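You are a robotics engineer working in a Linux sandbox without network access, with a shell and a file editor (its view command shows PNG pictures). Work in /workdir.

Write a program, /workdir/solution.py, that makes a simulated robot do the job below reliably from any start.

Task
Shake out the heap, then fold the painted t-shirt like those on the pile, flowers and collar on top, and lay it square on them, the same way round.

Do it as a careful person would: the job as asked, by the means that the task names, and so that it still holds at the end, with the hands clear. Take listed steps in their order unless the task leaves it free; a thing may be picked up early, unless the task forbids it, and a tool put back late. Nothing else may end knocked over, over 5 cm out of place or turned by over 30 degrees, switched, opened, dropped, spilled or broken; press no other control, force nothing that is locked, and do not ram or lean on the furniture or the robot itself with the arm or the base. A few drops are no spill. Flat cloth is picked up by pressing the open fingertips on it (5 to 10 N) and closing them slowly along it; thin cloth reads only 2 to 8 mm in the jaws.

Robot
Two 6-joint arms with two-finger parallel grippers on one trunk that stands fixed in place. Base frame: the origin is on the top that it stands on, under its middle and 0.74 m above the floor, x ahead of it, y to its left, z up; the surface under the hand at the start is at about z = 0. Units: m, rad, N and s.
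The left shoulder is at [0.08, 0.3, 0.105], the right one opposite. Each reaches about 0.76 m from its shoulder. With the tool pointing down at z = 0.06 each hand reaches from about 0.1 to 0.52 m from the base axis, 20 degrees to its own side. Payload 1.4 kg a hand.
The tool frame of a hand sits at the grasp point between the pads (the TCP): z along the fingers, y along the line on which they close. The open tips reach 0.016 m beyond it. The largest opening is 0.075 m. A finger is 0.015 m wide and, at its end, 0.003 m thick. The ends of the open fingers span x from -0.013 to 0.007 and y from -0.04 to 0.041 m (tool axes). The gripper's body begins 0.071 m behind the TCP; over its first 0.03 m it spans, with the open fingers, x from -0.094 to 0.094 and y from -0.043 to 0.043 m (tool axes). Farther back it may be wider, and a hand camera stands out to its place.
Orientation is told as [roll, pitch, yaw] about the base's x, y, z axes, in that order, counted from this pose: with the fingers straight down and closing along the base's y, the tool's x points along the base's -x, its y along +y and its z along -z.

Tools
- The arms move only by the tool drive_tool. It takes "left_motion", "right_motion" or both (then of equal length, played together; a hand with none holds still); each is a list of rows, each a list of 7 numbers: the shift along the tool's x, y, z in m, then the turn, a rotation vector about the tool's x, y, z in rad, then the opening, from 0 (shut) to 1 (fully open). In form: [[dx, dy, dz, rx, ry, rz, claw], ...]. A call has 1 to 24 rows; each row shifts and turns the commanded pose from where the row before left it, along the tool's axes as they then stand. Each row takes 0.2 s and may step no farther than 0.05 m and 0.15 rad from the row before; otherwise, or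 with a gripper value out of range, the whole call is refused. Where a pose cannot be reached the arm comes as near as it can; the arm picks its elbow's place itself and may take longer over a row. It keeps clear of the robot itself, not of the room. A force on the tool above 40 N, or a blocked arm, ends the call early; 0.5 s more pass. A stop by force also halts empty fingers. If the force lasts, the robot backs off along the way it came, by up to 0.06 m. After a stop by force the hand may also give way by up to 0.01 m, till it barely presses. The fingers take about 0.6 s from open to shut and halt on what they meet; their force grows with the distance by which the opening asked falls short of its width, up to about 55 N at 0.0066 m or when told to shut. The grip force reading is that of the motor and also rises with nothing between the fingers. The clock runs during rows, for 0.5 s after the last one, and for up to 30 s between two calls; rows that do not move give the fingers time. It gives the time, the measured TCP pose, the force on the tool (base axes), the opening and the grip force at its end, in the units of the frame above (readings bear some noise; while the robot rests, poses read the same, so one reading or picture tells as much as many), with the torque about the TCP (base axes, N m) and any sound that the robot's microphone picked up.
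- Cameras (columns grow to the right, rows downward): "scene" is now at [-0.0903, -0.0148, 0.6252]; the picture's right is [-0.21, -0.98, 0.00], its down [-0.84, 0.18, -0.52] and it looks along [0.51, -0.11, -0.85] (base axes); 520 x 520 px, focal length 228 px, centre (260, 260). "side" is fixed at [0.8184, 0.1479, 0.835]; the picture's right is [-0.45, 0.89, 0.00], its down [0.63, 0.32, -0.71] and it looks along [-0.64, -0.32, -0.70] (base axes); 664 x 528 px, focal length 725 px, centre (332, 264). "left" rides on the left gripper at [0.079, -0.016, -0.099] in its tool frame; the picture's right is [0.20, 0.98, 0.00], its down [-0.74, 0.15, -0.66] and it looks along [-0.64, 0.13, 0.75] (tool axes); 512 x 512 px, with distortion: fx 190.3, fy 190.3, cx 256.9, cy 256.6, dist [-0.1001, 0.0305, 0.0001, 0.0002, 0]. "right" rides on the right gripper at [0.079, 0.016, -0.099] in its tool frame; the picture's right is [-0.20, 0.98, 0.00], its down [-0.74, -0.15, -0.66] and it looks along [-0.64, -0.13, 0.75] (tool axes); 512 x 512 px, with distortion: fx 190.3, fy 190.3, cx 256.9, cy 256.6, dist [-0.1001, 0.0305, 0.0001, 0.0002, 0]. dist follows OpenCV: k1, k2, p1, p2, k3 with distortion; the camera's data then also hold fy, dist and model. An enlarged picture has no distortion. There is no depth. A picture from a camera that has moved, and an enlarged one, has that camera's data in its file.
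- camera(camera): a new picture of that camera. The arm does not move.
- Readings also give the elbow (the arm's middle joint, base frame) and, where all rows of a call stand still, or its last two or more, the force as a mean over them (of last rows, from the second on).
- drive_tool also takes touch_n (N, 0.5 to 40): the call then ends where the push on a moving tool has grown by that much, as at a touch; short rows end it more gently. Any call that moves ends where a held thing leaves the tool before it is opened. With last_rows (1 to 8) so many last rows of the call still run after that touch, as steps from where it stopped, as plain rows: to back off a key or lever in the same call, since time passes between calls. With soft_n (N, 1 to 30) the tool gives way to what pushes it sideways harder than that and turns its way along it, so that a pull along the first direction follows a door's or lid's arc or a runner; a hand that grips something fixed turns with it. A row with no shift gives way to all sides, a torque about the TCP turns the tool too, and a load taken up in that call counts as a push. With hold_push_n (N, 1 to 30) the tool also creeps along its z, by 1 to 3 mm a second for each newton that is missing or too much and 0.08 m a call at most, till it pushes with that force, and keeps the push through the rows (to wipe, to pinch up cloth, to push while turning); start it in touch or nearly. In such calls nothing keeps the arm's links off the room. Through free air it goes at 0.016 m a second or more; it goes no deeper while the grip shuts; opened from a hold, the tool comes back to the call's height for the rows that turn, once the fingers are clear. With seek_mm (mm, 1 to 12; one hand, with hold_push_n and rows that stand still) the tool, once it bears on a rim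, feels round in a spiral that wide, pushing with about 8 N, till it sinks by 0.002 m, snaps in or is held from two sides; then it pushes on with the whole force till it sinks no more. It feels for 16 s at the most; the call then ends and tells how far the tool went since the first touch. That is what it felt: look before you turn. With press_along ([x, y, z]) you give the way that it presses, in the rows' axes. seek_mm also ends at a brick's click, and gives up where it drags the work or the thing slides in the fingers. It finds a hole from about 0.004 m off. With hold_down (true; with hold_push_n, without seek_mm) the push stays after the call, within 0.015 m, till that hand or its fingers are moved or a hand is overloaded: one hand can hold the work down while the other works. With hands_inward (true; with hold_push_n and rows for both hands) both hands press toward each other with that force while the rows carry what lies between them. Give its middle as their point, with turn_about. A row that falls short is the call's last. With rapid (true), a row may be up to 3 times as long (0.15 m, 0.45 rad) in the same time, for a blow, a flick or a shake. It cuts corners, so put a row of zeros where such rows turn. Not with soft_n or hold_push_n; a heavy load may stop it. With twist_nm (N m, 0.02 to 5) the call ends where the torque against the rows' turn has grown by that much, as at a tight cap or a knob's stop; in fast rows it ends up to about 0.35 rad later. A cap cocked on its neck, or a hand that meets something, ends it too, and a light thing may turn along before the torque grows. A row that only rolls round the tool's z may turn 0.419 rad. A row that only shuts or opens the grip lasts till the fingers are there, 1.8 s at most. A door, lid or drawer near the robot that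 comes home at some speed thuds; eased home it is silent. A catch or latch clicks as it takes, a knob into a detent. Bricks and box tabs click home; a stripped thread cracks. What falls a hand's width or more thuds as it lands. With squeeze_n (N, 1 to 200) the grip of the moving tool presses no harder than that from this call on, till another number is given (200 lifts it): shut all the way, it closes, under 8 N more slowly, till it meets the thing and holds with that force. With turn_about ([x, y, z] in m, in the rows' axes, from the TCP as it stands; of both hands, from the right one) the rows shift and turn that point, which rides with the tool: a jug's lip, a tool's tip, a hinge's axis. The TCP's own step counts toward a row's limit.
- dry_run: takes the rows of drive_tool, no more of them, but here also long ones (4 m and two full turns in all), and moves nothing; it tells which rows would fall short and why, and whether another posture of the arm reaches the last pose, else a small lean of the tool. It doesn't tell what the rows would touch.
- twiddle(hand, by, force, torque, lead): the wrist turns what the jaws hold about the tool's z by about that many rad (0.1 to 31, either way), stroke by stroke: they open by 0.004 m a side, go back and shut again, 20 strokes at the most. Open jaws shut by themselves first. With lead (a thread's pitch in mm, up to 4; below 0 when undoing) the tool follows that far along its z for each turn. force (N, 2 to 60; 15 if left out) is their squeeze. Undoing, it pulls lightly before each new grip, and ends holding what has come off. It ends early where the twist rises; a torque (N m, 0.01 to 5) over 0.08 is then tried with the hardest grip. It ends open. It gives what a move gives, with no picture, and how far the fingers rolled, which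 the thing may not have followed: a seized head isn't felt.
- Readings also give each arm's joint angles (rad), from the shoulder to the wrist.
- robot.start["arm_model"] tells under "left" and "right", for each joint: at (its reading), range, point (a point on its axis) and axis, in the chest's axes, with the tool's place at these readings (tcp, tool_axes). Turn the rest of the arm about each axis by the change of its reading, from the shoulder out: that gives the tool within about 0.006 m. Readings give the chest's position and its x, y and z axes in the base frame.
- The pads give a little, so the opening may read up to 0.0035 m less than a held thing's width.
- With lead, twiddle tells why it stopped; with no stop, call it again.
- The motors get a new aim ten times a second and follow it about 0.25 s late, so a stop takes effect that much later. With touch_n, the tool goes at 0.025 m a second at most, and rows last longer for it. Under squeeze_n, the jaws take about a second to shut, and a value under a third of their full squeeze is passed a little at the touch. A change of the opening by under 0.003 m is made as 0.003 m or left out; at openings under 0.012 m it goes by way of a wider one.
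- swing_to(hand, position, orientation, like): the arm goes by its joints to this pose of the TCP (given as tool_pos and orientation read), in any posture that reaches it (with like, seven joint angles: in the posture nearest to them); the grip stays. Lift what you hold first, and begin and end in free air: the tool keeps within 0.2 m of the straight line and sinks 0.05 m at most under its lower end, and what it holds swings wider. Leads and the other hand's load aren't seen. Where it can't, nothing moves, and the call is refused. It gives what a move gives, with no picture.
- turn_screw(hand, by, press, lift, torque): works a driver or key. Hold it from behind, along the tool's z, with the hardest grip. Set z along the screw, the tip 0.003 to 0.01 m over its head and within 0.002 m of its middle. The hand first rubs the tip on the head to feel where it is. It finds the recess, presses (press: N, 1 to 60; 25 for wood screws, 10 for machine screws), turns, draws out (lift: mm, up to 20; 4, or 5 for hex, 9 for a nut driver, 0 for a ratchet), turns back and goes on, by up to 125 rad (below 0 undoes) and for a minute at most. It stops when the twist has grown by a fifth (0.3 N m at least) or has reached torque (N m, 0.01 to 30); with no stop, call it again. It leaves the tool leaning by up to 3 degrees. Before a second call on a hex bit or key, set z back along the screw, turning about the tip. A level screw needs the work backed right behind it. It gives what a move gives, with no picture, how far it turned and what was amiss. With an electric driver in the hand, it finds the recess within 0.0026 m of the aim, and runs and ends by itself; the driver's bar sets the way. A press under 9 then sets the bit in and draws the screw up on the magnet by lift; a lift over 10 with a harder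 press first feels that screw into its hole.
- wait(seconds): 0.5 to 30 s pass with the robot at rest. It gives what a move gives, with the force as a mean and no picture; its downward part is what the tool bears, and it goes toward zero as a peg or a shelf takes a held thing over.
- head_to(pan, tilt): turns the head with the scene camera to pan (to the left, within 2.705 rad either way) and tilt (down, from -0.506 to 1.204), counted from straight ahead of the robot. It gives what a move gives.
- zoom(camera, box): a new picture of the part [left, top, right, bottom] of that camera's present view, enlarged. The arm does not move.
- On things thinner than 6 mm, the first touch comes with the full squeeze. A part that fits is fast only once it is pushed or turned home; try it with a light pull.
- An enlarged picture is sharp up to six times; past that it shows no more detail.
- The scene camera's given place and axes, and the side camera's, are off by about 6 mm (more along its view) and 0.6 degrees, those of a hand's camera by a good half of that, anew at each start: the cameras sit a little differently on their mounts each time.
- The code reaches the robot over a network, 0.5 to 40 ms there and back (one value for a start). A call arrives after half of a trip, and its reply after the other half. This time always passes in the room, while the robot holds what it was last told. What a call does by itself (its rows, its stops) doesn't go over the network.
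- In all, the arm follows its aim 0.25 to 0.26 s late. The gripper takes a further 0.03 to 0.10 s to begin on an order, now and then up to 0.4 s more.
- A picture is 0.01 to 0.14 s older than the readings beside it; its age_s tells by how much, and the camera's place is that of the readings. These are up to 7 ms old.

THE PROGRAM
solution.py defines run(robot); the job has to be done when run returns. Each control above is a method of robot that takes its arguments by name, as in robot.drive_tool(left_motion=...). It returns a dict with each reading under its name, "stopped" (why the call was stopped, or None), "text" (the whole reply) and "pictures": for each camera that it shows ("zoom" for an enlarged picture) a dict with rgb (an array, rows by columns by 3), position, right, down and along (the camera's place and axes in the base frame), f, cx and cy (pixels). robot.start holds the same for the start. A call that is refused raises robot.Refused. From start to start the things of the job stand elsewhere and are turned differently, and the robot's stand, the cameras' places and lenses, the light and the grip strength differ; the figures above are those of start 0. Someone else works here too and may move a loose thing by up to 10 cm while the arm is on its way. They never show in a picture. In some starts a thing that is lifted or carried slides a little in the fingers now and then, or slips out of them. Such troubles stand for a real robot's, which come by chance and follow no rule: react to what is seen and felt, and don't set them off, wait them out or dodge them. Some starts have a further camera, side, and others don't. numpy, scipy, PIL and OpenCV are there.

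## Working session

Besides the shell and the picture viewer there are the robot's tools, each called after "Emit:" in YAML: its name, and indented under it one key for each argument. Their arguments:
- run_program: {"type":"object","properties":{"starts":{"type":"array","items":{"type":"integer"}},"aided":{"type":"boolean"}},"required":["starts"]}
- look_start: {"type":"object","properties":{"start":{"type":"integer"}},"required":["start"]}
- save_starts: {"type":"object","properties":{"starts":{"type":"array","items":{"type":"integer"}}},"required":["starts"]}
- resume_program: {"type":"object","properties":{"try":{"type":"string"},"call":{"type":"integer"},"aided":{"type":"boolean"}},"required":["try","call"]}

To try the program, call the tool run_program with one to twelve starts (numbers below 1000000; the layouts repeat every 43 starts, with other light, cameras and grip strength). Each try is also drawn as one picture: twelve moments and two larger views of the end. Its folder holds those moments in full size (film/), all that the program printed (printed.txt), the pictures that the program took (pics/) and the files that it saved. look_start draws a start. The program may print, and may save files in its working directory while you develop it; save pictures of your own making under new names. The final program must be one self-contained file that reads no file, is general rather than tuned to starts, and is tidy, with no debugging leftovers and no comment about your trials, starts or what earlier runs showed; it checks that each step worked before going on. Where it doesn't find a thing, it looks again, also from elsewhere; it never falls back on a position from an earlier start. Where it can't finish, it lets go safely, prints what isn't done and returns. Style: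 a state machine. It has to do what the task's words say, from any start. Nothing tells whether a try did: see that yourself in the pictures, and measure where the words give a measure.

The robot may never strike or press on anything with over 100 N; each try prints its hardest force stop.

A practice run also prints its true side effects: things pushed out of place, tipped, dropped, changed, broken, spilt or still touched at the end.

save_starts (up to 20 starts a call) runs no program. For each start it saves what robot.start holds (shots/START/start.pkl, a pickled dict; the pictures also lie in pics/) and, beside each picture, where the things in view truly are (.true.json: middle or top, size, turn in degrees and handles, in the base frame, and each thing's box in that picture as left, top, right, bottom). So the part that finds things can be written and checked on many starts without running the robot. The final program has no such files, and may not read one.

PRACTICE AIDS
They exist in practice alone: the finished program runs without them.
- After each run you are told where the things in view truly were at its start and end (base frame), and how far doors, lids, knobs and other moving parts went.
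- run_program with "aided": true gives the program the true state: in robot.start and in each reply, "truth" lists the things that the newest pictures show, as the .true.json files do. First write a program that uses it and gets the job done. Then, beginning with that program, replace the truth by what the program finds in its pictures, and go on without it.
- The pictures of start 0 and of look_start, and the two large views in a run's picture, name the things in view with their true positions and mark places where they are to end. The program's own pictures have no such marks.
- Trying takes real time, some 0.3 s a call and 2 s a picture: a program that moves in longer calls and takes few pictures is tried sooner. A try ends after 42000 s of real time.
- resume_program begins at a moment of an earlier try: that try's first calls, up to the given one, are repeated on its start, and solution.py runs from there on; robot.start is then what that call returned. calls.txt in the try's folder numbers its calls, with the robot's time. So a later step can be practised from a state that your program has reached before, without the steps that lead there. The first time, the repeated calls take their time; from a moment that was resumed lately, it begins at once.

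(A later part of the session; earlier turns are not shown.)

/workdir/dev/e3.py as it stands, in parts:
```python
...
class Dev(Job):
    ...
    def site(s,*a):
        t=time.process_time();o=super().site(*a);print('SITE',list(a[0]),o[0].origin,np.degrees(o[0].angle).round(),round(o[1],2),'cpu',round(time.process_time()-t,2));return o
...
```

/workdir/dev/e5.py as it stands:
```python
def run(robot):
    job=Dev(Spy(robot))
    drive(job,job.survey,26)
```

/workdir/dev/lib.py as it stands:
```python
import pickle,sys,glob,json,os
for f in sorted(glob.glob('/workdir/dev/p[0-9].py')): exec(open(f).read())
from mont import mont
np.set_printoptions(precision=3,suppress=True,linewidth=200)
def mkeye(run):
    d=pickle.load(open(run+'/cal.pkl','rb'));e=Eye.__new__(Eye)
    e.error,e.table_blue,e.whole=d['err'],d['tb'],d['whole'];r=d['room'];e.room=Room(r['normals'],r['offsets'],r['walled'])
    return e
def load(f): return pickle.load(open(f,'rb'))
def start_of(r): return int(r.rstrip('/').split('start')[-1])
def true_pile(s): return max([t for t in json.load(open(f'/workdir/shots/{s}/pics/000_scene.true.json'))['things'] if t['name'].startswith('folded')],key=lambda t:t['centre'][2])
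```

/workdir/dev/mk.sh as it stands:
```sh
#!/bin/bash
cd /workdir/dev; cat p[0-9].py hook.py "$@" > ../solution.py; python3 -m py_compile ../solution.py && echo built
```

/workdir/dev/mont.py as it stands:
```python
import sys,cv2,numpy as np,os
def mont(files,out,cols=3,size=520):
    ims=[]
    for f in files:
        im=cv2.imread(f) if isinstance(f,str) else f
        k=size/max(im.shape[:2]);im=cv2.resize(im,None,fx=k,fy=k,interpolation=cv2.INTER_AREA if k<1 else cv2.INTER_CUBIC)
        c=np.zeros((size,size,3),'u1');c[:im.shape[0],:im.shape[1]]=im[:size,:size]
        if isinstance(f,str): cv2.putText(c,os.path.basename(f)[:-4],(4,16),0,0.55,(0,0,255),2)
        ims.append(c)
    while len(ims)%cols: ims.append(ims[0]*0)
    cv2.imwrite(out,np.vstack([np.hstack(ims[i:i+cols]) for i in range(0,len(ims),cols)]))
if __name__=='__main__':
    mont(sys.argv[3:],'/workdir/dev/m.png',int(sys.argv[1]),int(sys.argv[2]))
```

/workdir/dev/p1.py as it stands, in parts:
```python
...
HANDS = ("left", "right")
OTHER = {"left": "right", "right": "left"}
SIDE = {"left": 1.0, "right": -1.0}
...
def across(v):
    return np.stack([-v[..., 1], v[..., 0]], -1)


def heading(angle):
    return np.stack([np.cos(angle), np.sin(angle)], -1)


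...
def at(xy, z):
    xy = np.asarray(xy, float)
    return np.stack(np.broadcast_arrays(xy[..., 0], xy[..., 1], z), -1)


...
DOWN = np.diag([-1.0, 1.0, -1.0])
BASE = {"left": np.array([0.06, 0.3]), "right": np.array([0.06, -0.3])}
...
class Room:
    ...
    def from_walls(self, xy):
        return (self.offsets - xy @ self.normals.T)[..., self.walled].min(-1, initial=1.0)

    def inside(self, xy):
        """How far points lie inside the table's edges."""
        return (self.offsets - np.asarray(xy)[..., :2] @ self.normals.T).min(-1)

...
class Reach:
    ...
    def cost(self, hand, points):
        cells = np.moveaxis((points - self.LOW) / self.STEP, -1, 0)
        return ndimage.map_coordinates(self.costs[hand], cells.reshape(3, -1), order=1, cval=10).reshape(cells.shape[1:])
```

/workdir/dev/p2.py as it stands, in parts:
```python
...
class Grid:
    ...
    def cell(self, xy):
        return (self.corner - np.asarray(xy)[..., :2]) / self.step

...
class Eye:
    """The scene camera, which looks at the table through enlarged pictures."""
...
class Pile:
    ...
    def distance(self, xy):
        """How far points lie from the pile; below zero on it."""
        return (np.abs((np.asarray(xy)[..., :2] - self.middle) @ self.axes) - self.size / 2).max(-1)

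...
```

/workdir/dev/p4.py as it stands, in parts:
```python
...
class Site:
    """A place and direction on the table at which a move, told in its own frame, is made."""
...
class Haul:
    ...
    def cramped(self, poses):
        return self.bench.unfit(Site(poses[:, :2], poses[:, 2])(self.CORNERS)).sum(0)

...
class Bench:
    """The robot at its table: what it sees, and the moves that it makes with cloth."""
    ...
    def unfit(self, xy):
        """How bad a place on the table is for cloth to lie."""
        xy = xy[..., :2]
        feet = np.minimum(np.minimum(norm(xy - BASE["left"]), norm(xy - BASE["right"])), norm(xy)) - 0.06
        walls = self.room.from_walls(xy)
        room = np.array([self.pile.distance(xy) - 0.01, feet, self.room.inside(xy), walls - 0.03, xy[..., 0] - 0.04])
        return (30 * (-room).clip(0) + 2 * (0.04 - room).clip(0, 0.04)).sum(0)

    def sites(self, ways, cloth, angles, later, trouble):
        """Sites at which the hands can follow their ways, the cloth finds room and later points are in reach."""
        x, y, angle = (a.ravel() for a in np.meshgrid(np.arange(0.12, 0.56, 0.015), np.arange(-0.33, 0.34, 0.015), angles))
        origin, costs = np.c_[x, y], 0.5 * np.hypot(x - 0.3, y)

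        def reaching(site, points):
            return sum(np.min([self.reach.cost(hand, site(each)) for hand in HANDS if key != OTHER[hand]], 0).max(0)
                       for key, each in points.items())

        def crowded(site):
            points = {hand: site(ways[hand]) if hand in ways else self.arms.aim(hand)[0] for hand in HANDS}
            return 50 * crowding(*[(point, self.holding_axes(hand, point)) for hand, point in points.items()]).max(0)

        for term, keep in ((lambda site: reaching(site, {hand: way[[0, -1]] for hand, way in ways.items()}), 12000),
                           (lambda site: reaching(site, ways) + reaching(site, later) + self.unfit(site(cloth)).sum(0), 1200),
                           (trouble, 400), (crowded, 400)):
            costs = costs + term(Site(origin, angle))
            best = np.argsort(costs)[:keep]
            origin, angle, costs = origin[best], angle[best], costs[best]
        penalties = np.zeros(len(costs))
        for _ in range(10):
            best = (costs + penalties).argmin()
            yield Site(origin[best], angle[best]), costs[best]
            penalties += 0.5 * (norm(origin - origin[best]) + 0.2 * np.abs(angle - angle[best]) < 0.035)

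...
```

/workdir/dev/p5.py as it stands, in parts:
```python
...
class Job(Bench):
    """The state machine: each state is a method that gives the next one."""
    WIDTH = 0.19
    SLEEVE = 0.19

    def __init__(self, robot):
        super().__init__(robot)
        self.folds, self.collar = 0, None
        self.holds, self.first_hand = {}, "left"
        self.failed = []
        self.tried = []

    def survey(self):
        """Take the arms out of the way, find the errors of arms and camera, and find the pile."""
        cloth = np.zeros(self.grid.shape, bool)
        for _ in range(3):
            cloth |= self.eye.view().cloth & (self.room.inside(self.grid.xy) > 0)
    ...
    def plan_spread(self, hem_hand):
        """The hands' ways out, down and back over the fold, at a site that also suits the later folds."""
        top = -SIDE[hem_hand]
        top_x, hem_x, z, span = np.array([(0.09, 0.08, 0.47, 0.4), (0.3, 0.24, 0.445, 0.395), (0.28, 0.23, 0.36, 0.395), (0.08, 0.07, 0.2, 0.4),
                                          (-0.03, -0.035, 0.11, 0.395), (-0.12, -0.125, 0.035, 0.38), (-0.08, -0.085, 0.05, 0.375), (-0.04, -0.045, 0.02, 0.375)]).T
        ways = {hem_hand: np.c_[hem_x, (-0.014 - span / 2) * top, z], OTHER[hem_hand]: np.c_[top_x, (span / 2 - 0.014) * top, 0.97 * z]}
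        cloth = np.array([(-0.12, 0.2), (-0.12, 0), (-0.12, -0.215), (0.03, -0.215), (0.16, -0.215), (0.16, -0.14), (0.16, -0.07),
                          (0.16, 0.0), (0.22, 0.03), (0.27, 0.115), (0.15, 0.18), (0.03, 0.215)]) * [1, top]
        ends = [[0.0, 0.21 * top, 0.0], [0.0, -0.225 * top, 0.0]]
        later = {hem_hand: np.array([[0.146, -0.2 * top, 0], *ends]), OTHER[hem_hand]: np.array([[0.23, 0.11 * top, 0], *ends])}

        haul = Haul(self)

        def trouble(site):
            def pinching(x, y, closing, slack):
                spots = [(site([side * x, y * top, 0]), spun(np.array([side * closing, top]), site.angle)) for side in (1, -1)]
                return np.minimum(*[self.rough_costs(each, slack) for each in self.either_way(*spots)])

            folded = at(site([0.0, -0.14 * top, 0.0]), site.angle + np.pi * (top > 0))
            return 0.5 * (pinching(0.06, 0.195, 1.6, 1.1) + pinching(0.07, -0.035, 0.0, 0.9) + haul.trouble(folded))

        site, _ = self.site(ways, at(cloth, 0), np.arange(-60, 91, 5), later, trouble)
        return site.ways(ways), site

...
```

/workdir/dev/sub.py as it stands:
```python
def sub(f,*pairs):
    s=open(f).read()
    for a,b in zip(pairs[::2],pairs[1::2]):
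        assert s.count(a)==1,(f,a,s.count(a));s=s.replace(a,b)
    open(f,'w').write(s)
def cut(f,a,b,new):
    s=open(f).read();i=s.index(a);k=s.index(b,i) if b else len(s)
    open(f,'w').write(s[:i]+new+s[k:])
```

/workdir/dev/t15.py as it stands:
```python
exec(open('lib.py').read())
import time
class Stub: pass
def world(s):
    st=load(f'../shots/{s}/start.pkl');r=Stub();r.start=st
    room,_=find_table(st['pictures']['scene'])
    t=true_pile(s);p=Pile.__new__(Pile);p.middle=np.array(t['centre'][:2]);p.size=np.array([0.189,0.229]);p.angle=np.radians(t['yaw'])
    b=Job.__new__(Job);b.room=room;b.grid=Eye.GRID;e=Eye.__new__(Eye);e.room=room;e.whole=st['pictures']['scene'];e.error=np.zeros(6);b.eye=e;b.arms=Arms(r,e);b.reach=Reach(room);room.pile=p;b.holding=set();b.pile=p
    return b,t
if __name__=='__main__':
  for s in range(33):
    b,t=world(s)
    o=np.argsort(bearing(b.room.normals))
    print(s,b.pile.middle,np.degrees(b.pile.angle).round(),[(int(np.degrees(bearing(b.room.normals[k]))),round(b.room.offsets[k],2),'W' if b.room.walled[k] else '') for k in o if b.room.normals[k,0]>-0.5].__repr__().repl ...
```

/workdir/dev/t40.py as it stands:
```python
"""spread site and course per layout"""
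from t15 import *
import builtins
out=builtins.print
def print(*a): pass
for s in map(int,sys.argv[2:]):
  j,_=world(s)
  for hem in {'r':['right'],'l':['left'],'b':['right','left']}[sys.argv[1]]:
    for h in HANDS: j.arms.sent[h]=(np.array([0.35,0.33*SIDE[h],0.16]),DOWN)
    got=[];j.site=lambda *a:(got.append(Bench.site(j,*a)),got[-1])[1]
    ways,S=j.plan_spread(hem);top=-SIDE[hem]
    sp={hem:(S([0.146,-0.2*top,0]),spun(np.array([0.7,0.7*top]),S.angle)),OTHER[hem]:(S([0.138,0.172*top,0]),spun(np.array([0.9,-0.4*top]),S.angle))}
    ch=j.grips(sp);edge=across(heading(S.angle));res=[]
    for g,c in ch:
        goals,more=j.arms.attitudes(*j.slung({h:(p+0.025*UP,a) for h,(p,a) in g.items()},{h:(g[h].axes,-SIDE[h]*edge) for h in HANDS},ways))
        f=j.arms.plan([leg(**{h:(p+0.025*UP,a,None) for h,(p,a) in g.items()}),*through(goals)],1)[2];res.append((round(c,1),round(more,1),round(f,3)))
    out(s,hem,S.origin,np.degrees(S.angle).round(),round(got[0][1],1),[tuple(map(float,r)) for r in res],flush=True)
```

View /workdir/shots/5/pics/000_scene.png

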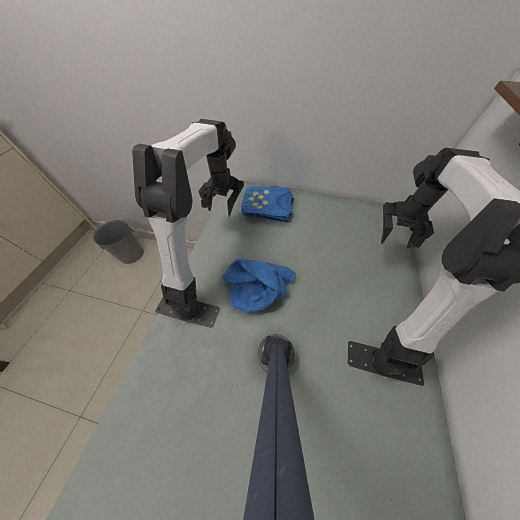

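```bash
cd /workdir/dev; cat sub.py; python3 - <<'E'
from sub import *
cut('p5.py','        top_x, hem_x, z, span = np.array(','        cloth = np.array([(-0.12, 0.2)','''        top_x, top_z, hem_x, hem_z, span = self.FLING.T
        ways = {hem_hand: np.c_[hem_x, (-0.014 - span / 2) * top, hem_z], OTHER[hem_hand]: np.c_[top_x, (span / 2 - 0.014) * top, top_z]}
''')
sub('p5.py','''    SLEEVE = 0.19
''','''    SLEEVE = 0.19
    # Out, down and back over the fold: distance ahead and height of the shoulder and of the hem's corner, and their span.
    FLING = np.array([(0.12, 0.455, 0.12, 0.385, 0.394), (0.285, 0.43, 0.235, 0.38, 0.392), (0.265, 0.35, 0.22, 0.33, 0.395),
                      (0.08, 0.194, 0.07, 0.19, 0.4), (-0.03, 0.107, -0.035, 0.11, 0.395), (-0.12, 0.034, -0.125, 0.035, 0.38),
                      (-0.08, 0.049, -0.085, 0.05, 0.375), (-0.04, 0.02, -0.045, 0.02, 0.375)])
''')
E
sed -n '/def plan_spread/,/haul = /p' p5.py; (python3 t40.py r 2 5 9 12 &  python3 t40.py r 14 24 28 3; wait)
```

```text
def sub(f,*pairs):
    s=open(f).read()
    for a,b in zip(pairs[::2],pairs[1::2]):
        assert s.count(a)==1,(f,a,s.count(a));s=s.replace(a,b)
    open(f,'w').write(s)
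def cut(f,a,b,new):
    s=open(f).read();i=s.index(a);k=s.index(b,i) if b else len(s)
    open(f,'w').write(s[:i]+new+s[k:])
    def plan_spread(self, hem_hand):
        """The hands' ways out, down and back over the fold, at a site that also suits the later folds."""
        top = -SIDE[hem_hand]
        top_x, top_z, hem_x, hem_z, span = self.FLING.T
        ways = {hem_hand: np.c_[hem_x, (-0.014 - span / 2) * top, hem_z], OTHER[hem_hand]: np.c_[top_x, (span / 2 - 0.014) * top, top_z]}
        cloth = np.array([(-0.12, 0.2), (-0.12, 0), (-0.12, -0.215), (0.03, -0.215), (0.16, -0.215), (0.16, -0.14), (0.16, -0.07),
                          (0.16, 0.0), (0.22, 0.03), (0.27, 0.115), (0.15, 0.18), (0.03, 0.215)]) * [1, top]
        ends = [[0.0, 0.21 * top, 0.0], [0.0, -0.225 * top, 0.0]]
        later = {hem_hand: np.array([[0.146, -0.2 * top, 0], *ends]), OTHER[hem_hand]: np.array([[0.23, 0.11 * top, 0], *ends])}

        haul = Haul(self)
2 right [0.27 0.03] 20.0 8.0 [(0.2, 4.0, 0.0), (0.2, 3.6, 0.0), (0.5, 4.0, 0.0), (0.5, 3.6, 0.0)]
14 right [0.285 0.03 ] 30.0 5.6 [(0.4, 4.6, 0.0), (0.6, 4.4, 0.0), (1.5, 4.5, 0.0), (1.6, 4.6, 0.0)]
5 right [0.3   0.045] 25.0 5.6 [(0.5, 3.6, 0.0), (0.5, 3.5, 0.0), (1.2, 3.5, 0.0), (1.2, 3.3, 0.0)]
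24 right [ 0.315 -0.015] 40.0 10.7 [(0.8, 5.3, 0.0), (1.1, 6.9, 0.0), (113.8, 9.3, 0.001), (114.1, 9.5, 0.0)]
28 right [ 0.315 -0.075] 55.0 8.1 [(1.5, 9.1, 0.0), (102.1, 12.8, 0.0)]
9 right [0.36 0.03] 25.0 8.7 [(109.3, 2.9, 0.0), (111.2, 4.6, 0.0), (112.0, 2.7, 0.0), (113.9, 4.5, 0.0)]
3 right [0.285 0.   ] 25.0 5.4 [(0.2, 3.7, 0.0), (0.4, 3.8, 0.0), (0.5, 3.6, 0.0), (0.6, 3.9, 0.0)]
12 right [0.3   0.045] 30.0 7.6 [(0.8, 3.9, 0.0), (1.0, 4.1, 0.0), (2.3, 4.5, 0.0), (2.4, 4.4, 0.0)]
```

```bash
cd /workdir/dev; grep -h "FINAL\|OWN" ../runs/05*/log.txt ../runs/04*/log.txt | cut -c1-700 | tail -12; ls ../runs | tail -20; cat z.py; cat fr.py
```

```text
FINAL {'name': 'painted t-shirt', 'centre': [0.632, 0.232, 0.055], 'corners': [[0.709, 0.335, 0.045], [0.532, 0.328, 0.052], [0.57, 0.105, 0.057], [0.739, 0.132, 0.031]], 'top_z': 0.086, 'own_corners': [[0.639, 0.198, 0.049], [0.595, 0.163, 0.048], [0.614, 0.18, 0.063], [0.647, 0.194, 0.05]], 'lies_open': 0.29, 'neck': [0.657, 0.107, 0.043]} 
FINAL {'name': 'painted t-shirt', 'centre': [0.632, 0.243, 0.055], 'corners': [[0.703, 0.344, 0.053], [0.534, 0.341, 0.043], [0.554, 0.115, 0.051], [0.742, 0.139, 0.033]], 'top_z': 0.093, 'own_corners': [[0.637, 0.228, 0.054], [0.601, 0.188, 0.048], [0.61, 0.178, 0.054], [0.648, 0.211, 0.049]], 'lies_open': 0.3, 'neck': [0.661, 0.113, 0.043]} 
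FINAL {'name': 'painted t-shirt', 'centre': [0.613, 0.219, 0.055], 'corners': [[0.691, 0.326, 0.064], [0.516, 0.321, 0.04], [0.533, 0.097, 0.046], [0.721, 0.108, 0.05]], 'top_z': 0.082, 'own_corners': [[0.616, 0.189, 0.049], [0.568, 0.157, 0.048], [0.592, 0.162, 0.059], [0.625, 0.183, 0.048]], 'lies_open': 0.31, 'neck': [0.636, 0.093, 0.042]}
OWN corners [[-82, -113, 64], [93, -120, 40], [92, 105, 46], [-97, 107, 50]] neck [-11, 116, 42] hem,cuffs [[2, 19, 49], [52, 47, 48], [28, 44, 59], [-6, 25, 48]] top 0.082 est [-6, -10, 0]
FINAL {'name': 'painted t-shirt', 'centre': [0.61, 0.224, 0.055], 'corners': [[0.693, 0.327, 0.053], [0.521, 0.33, 0.041], [0.527, 0.101, 0.048], [0.711, 0.11, 0.05]], 'top_z': 0.082, 'own_corners': [[0.613, 0.196, 0.05], [0.558, 0.165, 0.047], [0.588, 0.165, 0.055], [0.619, 0.191, 0.049]], 'lies_open': 0.3, 'neck': [0.631, 0.096, 0.043]}
OWN corners [[-84, -113, 53], [87, -128, 41], [97, 100, 48], [-87, 104, 50]] neck [-6, 113, 43] hem,cuffs [[5, 12, 50], [62, 39, 47], [32, 41, 55], [-1, 17, 49]] top 0.082 est [-6, -10, 0]
FINAL {'name': 'painted t-shirt', 'centre': [0.369, 0.4, 0.056], 'corners': [[0.359, 0.537, 0.06], [0.245, 0.409, 0.047], [0.396, 0.254, 0.053], [0.512, 0.381, 0.047]], 'top_z': 0.08, 'own_corners': [[0.417, 0.387, 0.05], [0.375, 0.344, 0.051], [0.382, 0.344, 0.067], [0.479, 0.432, 0.045]], 'lies_open': 0.28, 'neck': [0.461, 0.315, 0.039]}
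OWN corners [[-87, -104, 60], [84, -106, 47], [102, 110, 53], [-70, 114, 47]] neck [13, 119, 39] hem,cuffs [[-12, 38, 50], [48, 35, 51], [43, 40, 67], [-87, 56, 45]] top 0.08 est [1, -9, 0]
FINAL {'name': 'painted t-shirt', 'centre': [0.643, 0.206, 0.05], 'corners': [[0.741, 0.3, 0.017], [0.507, 0.254, 0.068], [0.555, 0.096, 0.079], [0.748, 0.155, 0.034]], 'top_z': 0.087, 'own_corners': [[0.748, 0.155, 0.034], [0.552, 0.129, 0.047], [0.599, 0.22, 0.046], [0.696, 0.143, 0.043]], 'lies_open': 0.32, 'neck': [0.633, 0.124, 0.062]} 
FINAL {'name': 'painted t-shirt', 'centre': [0.629, 0.137, 0.043], 'corners': [[0.707, 0.242, 0.061], [0.528, 0.228, 0.056], [0.555, 0.022, 0.014], [0.719, 0.03, 0.009]], 'top_z': 0.075, 'own_corners': [[0.643, 0.106, 0.032], [0.598, 0.092, 0.008], [0.61, 0.094, 0.031], [0.647, 0.106, 0.032]], 'lies_open': 0.28, 'neck': [0.643, 0.021, 0.002]} 
FINAL {'name': 'painted t-shirt', 'centre': [0.663, 0.233, 0.053], 'corners': [[0.699, 0.364, 0.04], [0.558, 0.276, 0.053], [0.6, 0.099, 0.055], [0.749, 0.141, 0.034]], 'top_z': 0.086, 'own_corners': [[0.698, 0.217, 0.053], [0.657, 0.167, 0.054], [0.65, 0.178, 0.071], [0.703, 0.213, 0.051]], 'lies_open': 0.26, 'neck': [0.686, 0.106, 0.041]} 
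047_start21
048_start21
049_start21
050_start21
051_start21
052_start21
053_start21
054_start0
054_start11
054_start12
054_start16
054_start2
054_start3
054_start7
054_start9
055_start0
056_start0
057_start0
058_start0
059_start0
"""usage: z.py cols size files  (pkl -> close-up of the shirt, jpg as it is)"""
import sys,pickle,cv2,numpy as np
from mont import mont
ims=[]
for f in sys.argv[3:]:
    if not f.endswith('.pkl'): ims.append(f);continue
    d=pickle.load(open(f,'rb'));im=d['pic']['rgb'][...,::-1]
    b=cv2.morphologyEx((im[...,0].astype(int)-im[...,2]>45).astype('u1'),cv2.MORPH_OPEN,np.ones((3,3)))
    n,l,st,c=cv2.connectedComponentsWithStats(b);x,y,w,h,_=st[1+st[1:,4].argmax()];r=max(w,h)//2+12;cx,cy=x+w//2,y+h//2
    im=im[max(cy-r,0):cy+r,max(cx-r,0):cx+r]
    im=np.ascontiguousarray(np.clip(im*1.35,0,255).astype('u1'));cv2.putText(im,f.split('/')[-2].replace('start','s')+' '+f.split('/')[-1][1:4],(3,12),0,r/500+0.1,(0,0,255),1)
    ims.append(im)
mont(ims,'m.png',int(sys.argv[1]),int(sys.argv[2]))
"""Run the built resume program on the kinematic stand-in, with the picture of the pkl named."""
import sys,os,pickle
from fake import Fake
st=int(sys.argv[1].split('start')[1].split('/')[0]);d=f'/tmp/{sys.argv[2] if len(sys.argv)>2 else "000"}_start{st}';os.makedirs(d,exist_ok=True);os.chdir(d)
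for f in os.listdir(d): os.remove(f)
sys.path.insert(0,'/workdir');import solution
k=pickle.load(open(f'/workdir/runs/{sys.argv[1]}.pkl','rb'))
r=Fake(st);r.o=dict(k['arms']['reply']);r.o['truth']=k['truth'];r.start=dict(r.o)
c=pickle.load(open(f'/workdir/runs/{sys.argv[1].split("/")[0]}/cal.pkl','rb'))
r.zoom=lambda **_:dict(pictures={'zoom':k['pic']},text='');r.pic=c['whole']
solution.run(r);solution._log.flush();print(open('log.txt').read())
```

```bash
cd /workdir/dev; python3 - <<'E'
from sub import *
sub('p5.py','''            folded = at(site([0.0, -0.14 * top, 0.0]), site.angle + np.pi * (top > 0))
            return 0.5 * (pinching(0.06, 0.195, 1.6, 1.1) + pinching(0.07, -0.035, 0.0, 0.9) + haul.trouble(folded))
''','''            folded = at(site([0.0, -0.14 * top, 0.0]), site.angle + np.pi * (top > 0))
            far = site(np.array([(0.146, -0.2, 0), (0.138, 0.172, 0), (0.2, 0.16, 0)]) * [1, top, 1])
            return (0.5 * (pinching(0.06, 0.195, 1.6, 1.1) + pinching(0.07, -0.035, 0.0, 0.9) + haul.trouble(folded))
                    + 40 * (0.045 - np.minimum(self.pile.distance(far), self.room.inside(far))).clip(0).max(0))
''')
E
(python3 t40.py r 1 4 6 9 28 &  python3 t40.py r 8 13 15 17 7; wait); ./mk.sh e3.py e5.py
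```

```text
8 right [0.3   0.045] 30.0 6.8 [(0.8, 3.5, 0.0), (1.0, 3.6, 0.0), (2.3, 3.9, 0.0), (2.4, 4.3, 0.0)]
1 right [0.255 0.   ] 10.0 9.0 [(100.8, 3.6, 0.0), (100.8, 2.6, 0.0), (105.5, 4.3, 0.0), (105.6, 3.5, 0.0)]
13 right [0.27 0.  ] -20.0 3.3 [(0.2, 2.8, 0.0), (0.3, 2.7, 0.0), (0.3, 2.8, 0.0), (0.4, 2.7, 0.0)]
4 right [ 0.3  -0.03] 40.0 9.3 [(0.8, 7.5, 0.0), (1.1, 8.1, 0.0), (5.3, 9.7, 0.0), (5.7, 10.3, 0.0)]
6 right [ 0.3  -0.09] 60.0 11.0 [(0.7, 10.0, 0.0), (101.3, 21.2, 0.0)]
15 right [ 0.255 -0.09 ] 15.0 11.4 [(120.0, 4.2, 0.001), (120.2, 5.4, 0.001), (127.9, 5.0, 0.001), (128.1, 6.1, 0.001)]
9 right [ 0.315 -0.075] 55.0 9.0 [(1.5, 9.8, 0.0), (2.1, 10.2, 0.0), (102.1, 12.9, 0.0), (102.8, 13.5, 0.0)]
17 right [ 0.285 -0.03 ] -30.0 9.1 [(0.6, 3.6, 0.0), (0.6, 3.6, 0.0), (0.7, 5.5, 0.0), (0.8, 5.3, 0.0)]
28 right [ 0.315 -0.075] 55.0 8.1 [(1.5, 9.1, 0.0), (102.1, 12.8, 0.0)]
7 right [0.255 0.   ] 10.0 10.1 [(101.9, 3.1, 0.0), (102.0, 2.2, 0.0), (115.8, 5.1, 0.0), (115.9, 4.2, 0.004)]
built
```

```bash
cd /workdir/dev; cat > t43.py <<'E'
"""draw planned spread"""
from t15 import *
import builtins
out=builtins.print
def print(*a): pass
ims=[]
for s in map(int,sys.argv[1:]):
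  j,_=world(s);hem='right';top=1
  for h in HANDS: j.arms.sent[h]=(np.array([0.35,0.33*SIDE[h],0.16]),DOWN)
  got=[]
  j.site=lambda *a:(got.append((a,Bench.site(j,*a))),got[-1][1])[1]
  w,S=j.plan_spread(hem);(ways,cloth,angles,later,trouble),(_,cost)=got[0]
  g=Eye.GRID;im=np.full(g.shape+(3,),90,'u1');im[j.room.inside(g.xy)>0]=220;im[j.room.from_walls(g.xy)<0]=(60,60,160);im[j.pile.distance(g.xy)<0]=(200,120,40)
  P=lambda c:np.round(g.cell(c)[...,::-1]).astype(np.int32)
  cv2.polylines(im,[P(S(cloth))],True,(200,0,0),2)
  cv2.arrowedLine(im,tuple(P(j.pile.middle).tolist()),tuple(P(j.pile.middle+0.1*across(heading(j.pile.angle))).tolist()),(0,0,0),2)
  for h in HANDS: cv2.circle(im,tuple(P(BASE[h]).tolist()),30,(0,0,0),-1);cv2.polylines(im,[P(w[h])],False,(0,140,0),1)
  cv2.circle(im,tuple(P(np.zeros(2)).tolist()),25,(0,0,0),-1)
  cv2.putText(im,f'{s} {cost:.1f}',(10,30),0,1,(255,255,255),2);ims.append(im)
  far=S(np.array([(0.146,-0.2,0),(0.138,0.172,0),(0.2,0.16,0)]))
  out(s,'cloth',j.unfit(S(cloth)).sum().round(1),'trouble',trouble(Site(S.origin[None],np.array([S.angle]))),'ways',[j.reach.cost(h,w[h]).round(1) for h in HANDS],'later',[j.reach.cost(h,S(later[h])).round(1) for h in HANDS],j.pile.distance(far))
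mont(ims,'m.png',3,500)
E
python3 t43.py 1 15 7 17 6 9
```

```text
1 cloth 1.7 trouble [6.488] ways [array([0. , 0. , 0. , 0. , 0. , 0.2, 0. , 0. ]), array([0. , 0. , 0. , 0. , 0. , 0.3, 0. , 0. ])] later [array([0. , 0. , 0.3]), array([0., 0., 0.])] [0.004 0.229 0.23 ]
15 cloth 3.8 trouble [5.402] ways [array([0. , 0. , 0. , 0. , 0. , 0.6, 0. , 0. ]), array([0. , 0. , 0. , 0. , 0. , 0.6, 0. , 0. ])] later [array([0. , 0. , 0.7]), array([0., 0., 0.])] [-0.027  0.245  0.216]
7 cloth 2.5 trouble [6.771] ways [array([0. , 0. , 0. , 0. , 0. , 0.2, 0. , 0. ]), array([0. , 0. , 0. , 0. , 0. , 0.3, 0. , 0. ])] later [array([0. , 0. , 0.3]), array([0., 0., 0.])] [-0.028  0.34   0.317]
17 cloth 0.2 trouble [7.021] ways [array([0. , 0.4, 0. , 0. , 0. , 0. , 0. , 0. ]), array([0.1, 0. , 0. , 0. , 0.2, 0.5, 0.2, 0.1])] later [array([0.4, 0. , 0.1]), array([0. , 0.1, 0.3])] [0.051 0.161 0.139]
6 cloth 0.1 trouble [9.463] ways [array([0. , 0.1, 0. , 0. , 0. , 0. , 0. , 0. ]), array([0., 0., 0., 0., 0., 0., 0., 0.])] later [array([0. , 0.1, 0.9]), array([0.1, 0. , 0. ])] [0.09  0.19  0.131]
9 cloth 0.3 trouble [6.85] ways [array([0., 0., 0., 0., 0., 0., 0., 0.]), array([0.4, 0.2, 0. , 0. , 0. , 0. , 0. , 0. ])] later [array([0., 0., 1.]), array([0.1, 0. , 0. ])] [0.158 0.119 0.086]
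```

View /workdir/dev/m.png

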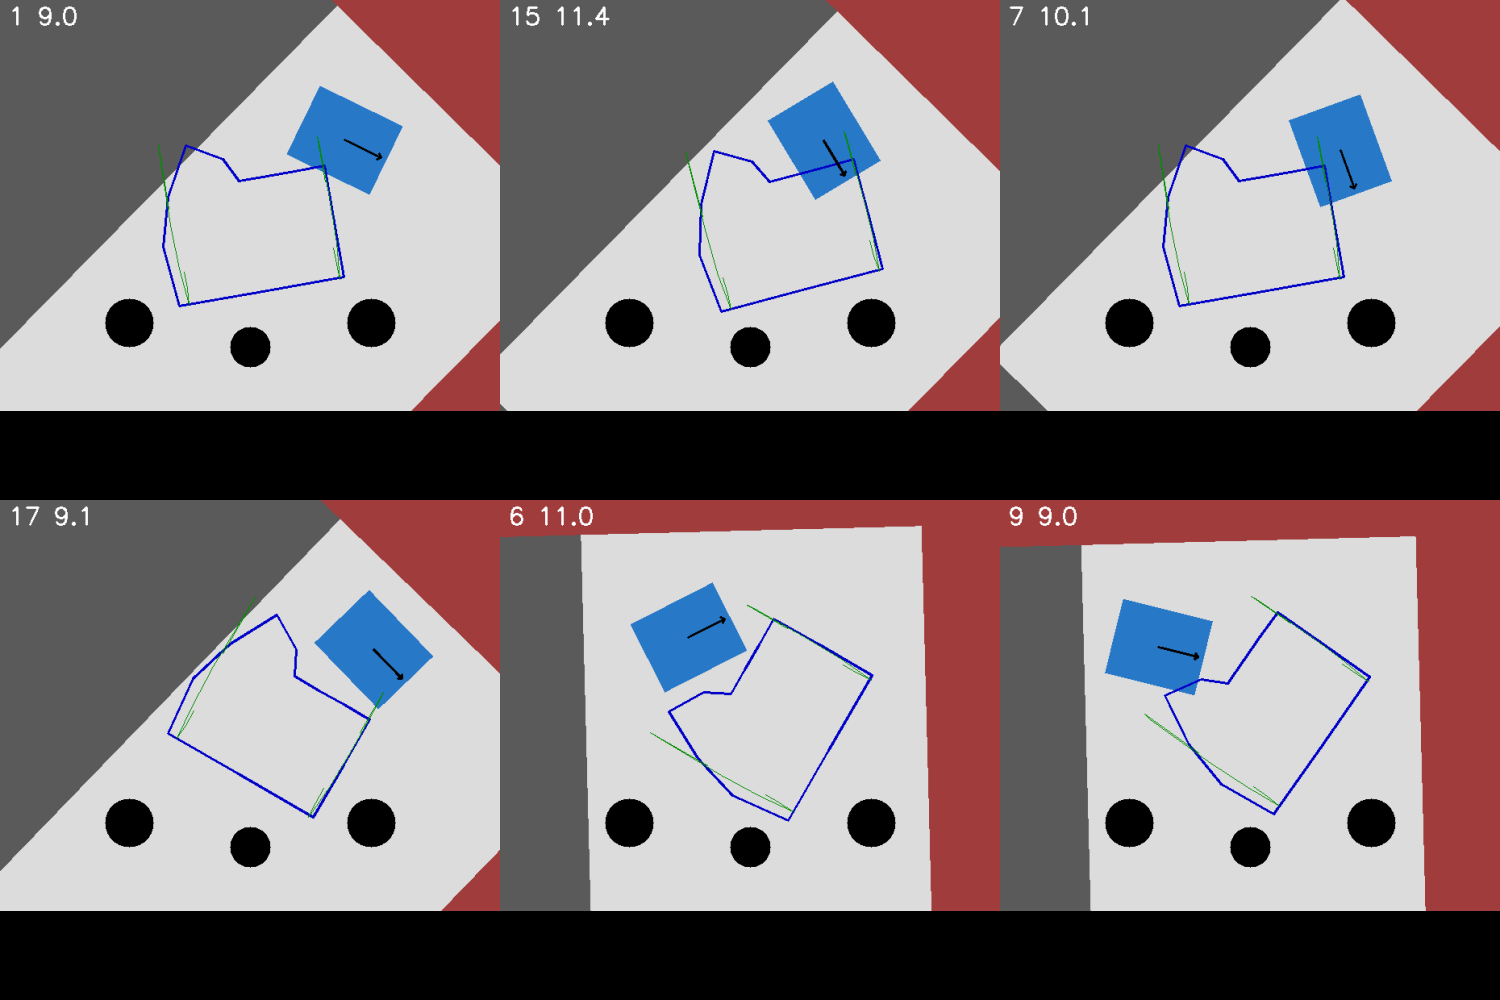

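```bash
cd /workdir/dev; python3 - <<'E'
from sub import *
sub('p5.py','''            far = site(np.array([(0.146, -0.2, 0), (0.138, 0.172, 0), (0.2, 0.16, 0)]) * [1, top, 1])
            return (0.5 * (pinching(0.06, 0.195, 1.6, 1.1) + pinching(0.07, -0.035, 0.0, 0.9) + haul.trouble(folded))
                    + 40 * (0.045 - np.minimum(self.pile.distance(far), self.room.inside(far))).clip(0).max(0))
''','''            return 0.5 * (pinching(0.06, 0.195, 1.6, 1.1) + pinching(0.07, -0.035, 0.0, 0.9) + haul.trouble(folded))
''','[[0.23, 0.11 * top, 0], *ends]','[[0.195, 0.14 * top, 0], *ends]',
'(0.16, 0.0), (0.22, 0.03), (0.27, 0.115), (0.15, 0.18)','(0.16, 0.0), (0.2, 0.04), (0.24, 0.11), (0.15, 0.18)')
sub('p4.py','''        def crowded(site):
''','''        def roomy(site):
            spots = site(np.vstack([*later.values(), *ways.values()])[:sum(map(len, later.values())) + 0])
            return 0

        def crowded(site):
''')
cut('p4.py','        def roomy(site):','        def crowded(site):','''        def cramped(site):
            spots = [site(point) for each in later.values() for point in each]
            return sum(150 * (0.04 - np.minimum(self.pile.distance(spot), self.room.inside(spot) + 0.01)).clip(0) for spot in spots)

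''')
sub('p4.py','reaching(site, later) + self.unfit','reaching(site, later) + cramped(site) + self.unfit')
E
python3 t43.py 1 15 7 17 6 9
```

```text
1 cloth 1.6 trouble [5.459] ways [array([0., 0., 0., 0., 0., 0., 0., 0.]), array([0.1, 0.6, 0.2, 0. , 0. , 0.7, 0. , 0. ])] later [array([0. , 0. , 5.3]), array([0., 0., 0.])] [0.046 0.131 0.072]
15 cloth 1.3 trouble [2.979] ways [array([0. , 0. , 0. , 0. , 0. , 0.8, 0. , 0. ]), array([0.2, 0.1, 0. , 0.1, 0. , 1. , 0. , 0. ])] later [array([0. , 0. , 3.9]), array([0., 0., 0.])] [0.045 0.172 0.139]
7 cloth 5.4 trouble [2.809] ways [array([0., 0., 0., 0., 0., 0., 0., 0.]), array([0. , 0.5, 0.1, 0. , 0. , 0.6, 0. , 0. ])] later [array([0.1, 0. , 6.4]), array([0., 0., 0.])] [0.043 0.12  0.088]
17 cloth 0.2 trouble [6.234] ways [array([0., 0., 0., 0., 0., 0., 0., 0.]), array([0. , 0. , 0. , 0. , 0.2, 0.8, 0.5, 0.1])] later [array([0.1, 0. , 0.1]), array([0. , 0.2, 0. ])] [0.038 0.179 0.151]
6 cloth 0.8 trouble [3.22] ways [array([0.1, 0. , 0. , 0. , 0. , 1.6, 0.1, 0. ]), array([1.7, 0. , 0. , 0.2, 1. , 0.3, 0. , 0. ])] later [array([0. , 0. , 0.4]), array([0., 0., 0.])] [0.12  0.096 0.033]
9 cloth 0.1 trouble [6.85] ways [array([0., 0., 0., 0., 0., 0., 0., 0.]), array([0.4, 0.2, 0. , 0. , 0. , 0. , 0. , 0. ])] later [array([0., 0., 1.]), array([0.1, 0. , 0. ])] [0.158 0.119 0.086]
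```

View /workdir/dev/m.png

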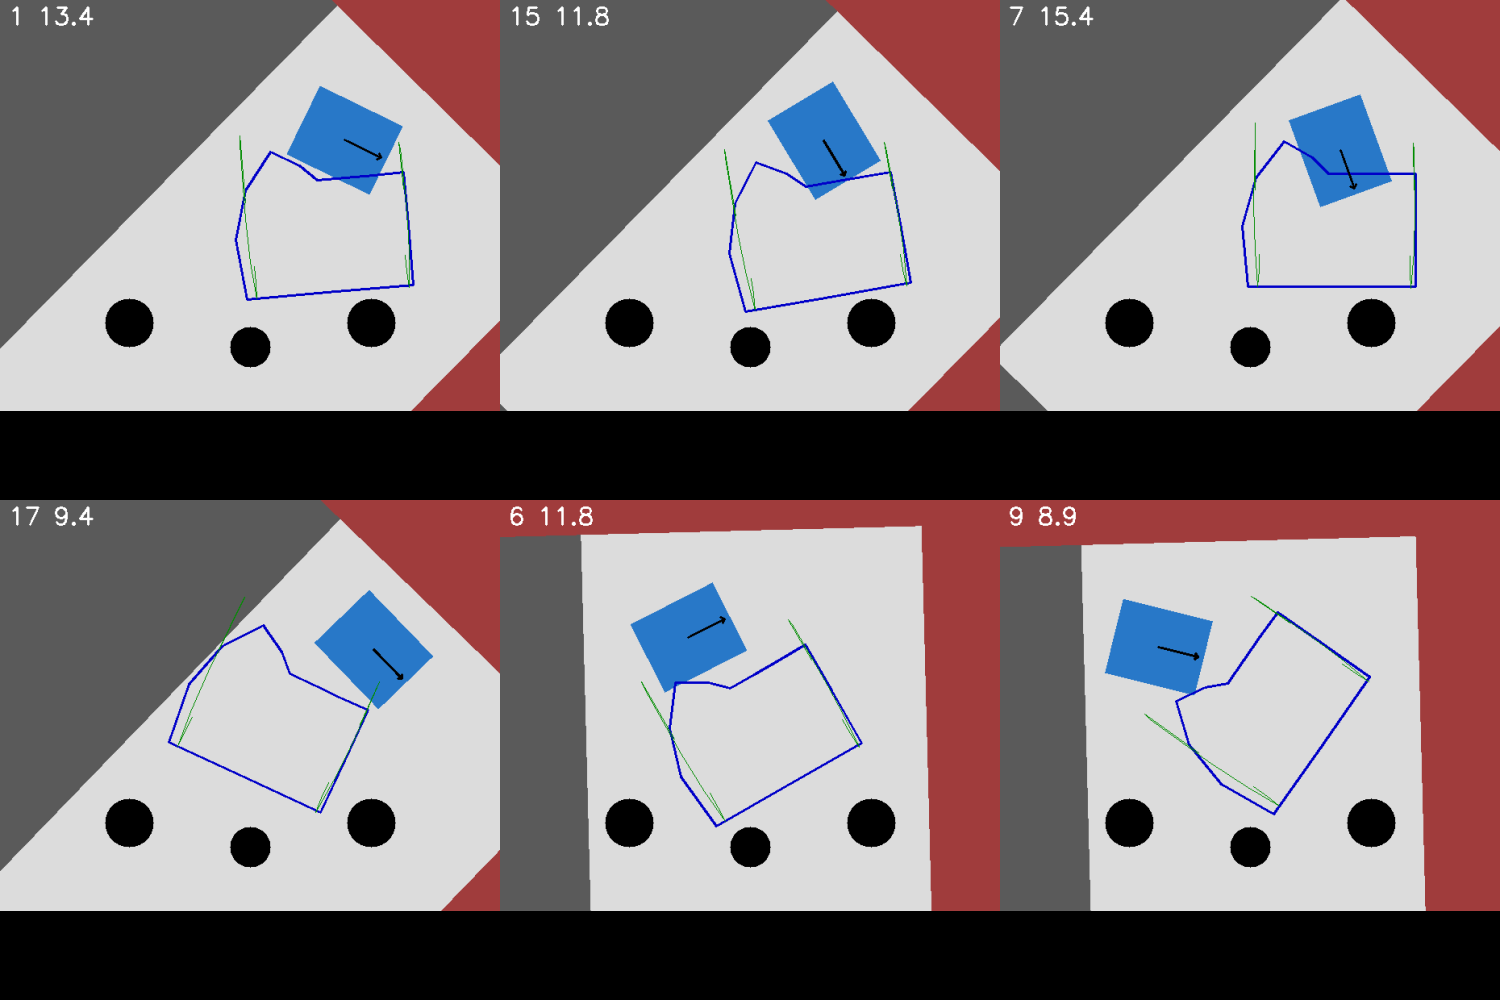

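```bash
cd /workdir/dev; python3 - <<'E'
from sub import *
sub('p4.py','+ reaching(site, later) + cramped(site)','+ 2.5 * reaching(site, later) + cramped(site)')
E
python3 t43.py 1 15 7 16 18 19 20 23 32
```

```text
1 cloth 0.9 trouble [5.022] ways [array([0. , 0. , 0. , 0. , 0. , 0.6, 0. , 0. ]), array([0. , 0. , 0. , 0. , 0. , 1.2, 0. , 0. ])] later [array([0. , 0. , 0.3]), array([0., 0., 0.])] [0.005 0.256 0.215]
15 cloth 1.5 trouble [2.457] ways [array([0. , 0. , 0. , 0. , 0. , 1.1, 0. , 0. ]), array([0.3, 0. , 0. , 0.2, 0. , 2. , 0. , 0. ])] later [array([0. , 0. , 2.8]), array([0., 0., 0.])] [0.037 0.185 0.152]
7 cloth 1.4 trouble [5.055] ways [array([0. , 0. , 0. , 0. , 0. , 0.6, 0. , 0. ]), array([0. , 0. , 0. , 0. , 0. , 0.5, 0. , 0. ])] later [array([0. , 0. , 0.3]), array([0., 0., 0.])] [-0.012  0.359  0.341]
16 cloth 0.1 trouble [4.86] ways [array([0. , 0. , 0. , 0. , 0. , 0.2, 0. , 0. ]), array([0. , 0. , 0. , 0. , 0. , 0.3, 0. , 0. ])] later [array([0. , 0. , 0.3]), array([0., 0., 0.])] [0.038 0.268 0.242]
18 cloth 0.1 trouble [4.655] ways [array([0., 0., 0., 0., 0., 0., 0., 0.]), array([0., 0., 0., 0., 0., 0., 0., 0.])] later [array([0. , 0. , 0.5]), array([0., 0., 0.])] [0.042 0.382 0.345]
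19 cloth 0.8 trouble [5.115] ways [array([0. , 0. , 0. , 0. , 0. , 0.2, 0. , 0. ]), array([0. , 0. , 0. , 0. , 0. , 0.2, 0. , 0. ])] later [array([0. , 0. , 0.3]), array([0., 0., 0.])] [0.01  0.3   0.251]
20 cloth 0.5 trouble [5.114] ways [array([0., 0., 0., 0., 0., 0., 0., 0.]), array([0. , 0. , 0. , 0. , 0.6, 1.1, 0.8, 0.2])] later [array([0. , 0. , 0.1]), array([0. , 0.1, 0.3])] [0.084 0.142 0.082]
23 cloth 1.4 trouble [3.028] ways [array([0. , 0. , 0. , 0. , 0. , 0.4, 0. , 0. ]), array([0.1, 0. , 0. , 0. , 0.1, 2.3, 0. , 0. ])] later [array([0., 0., 1.]), array([0., 0., 0.])] [0.038 0.206 0.165]
32 cloth 0.1 trouble [4.404] ways [array([0. , 0. , 0. , 0. , 0. , 0.2, 0. , 0. ]), array([0. , 0. , 0. , 0. , 0. , 0.2, 0. , 0. ])] later [array([0. , 0. , 0.3]), array([0., 0., 0.])] [0.042 0.392 0.359]
```

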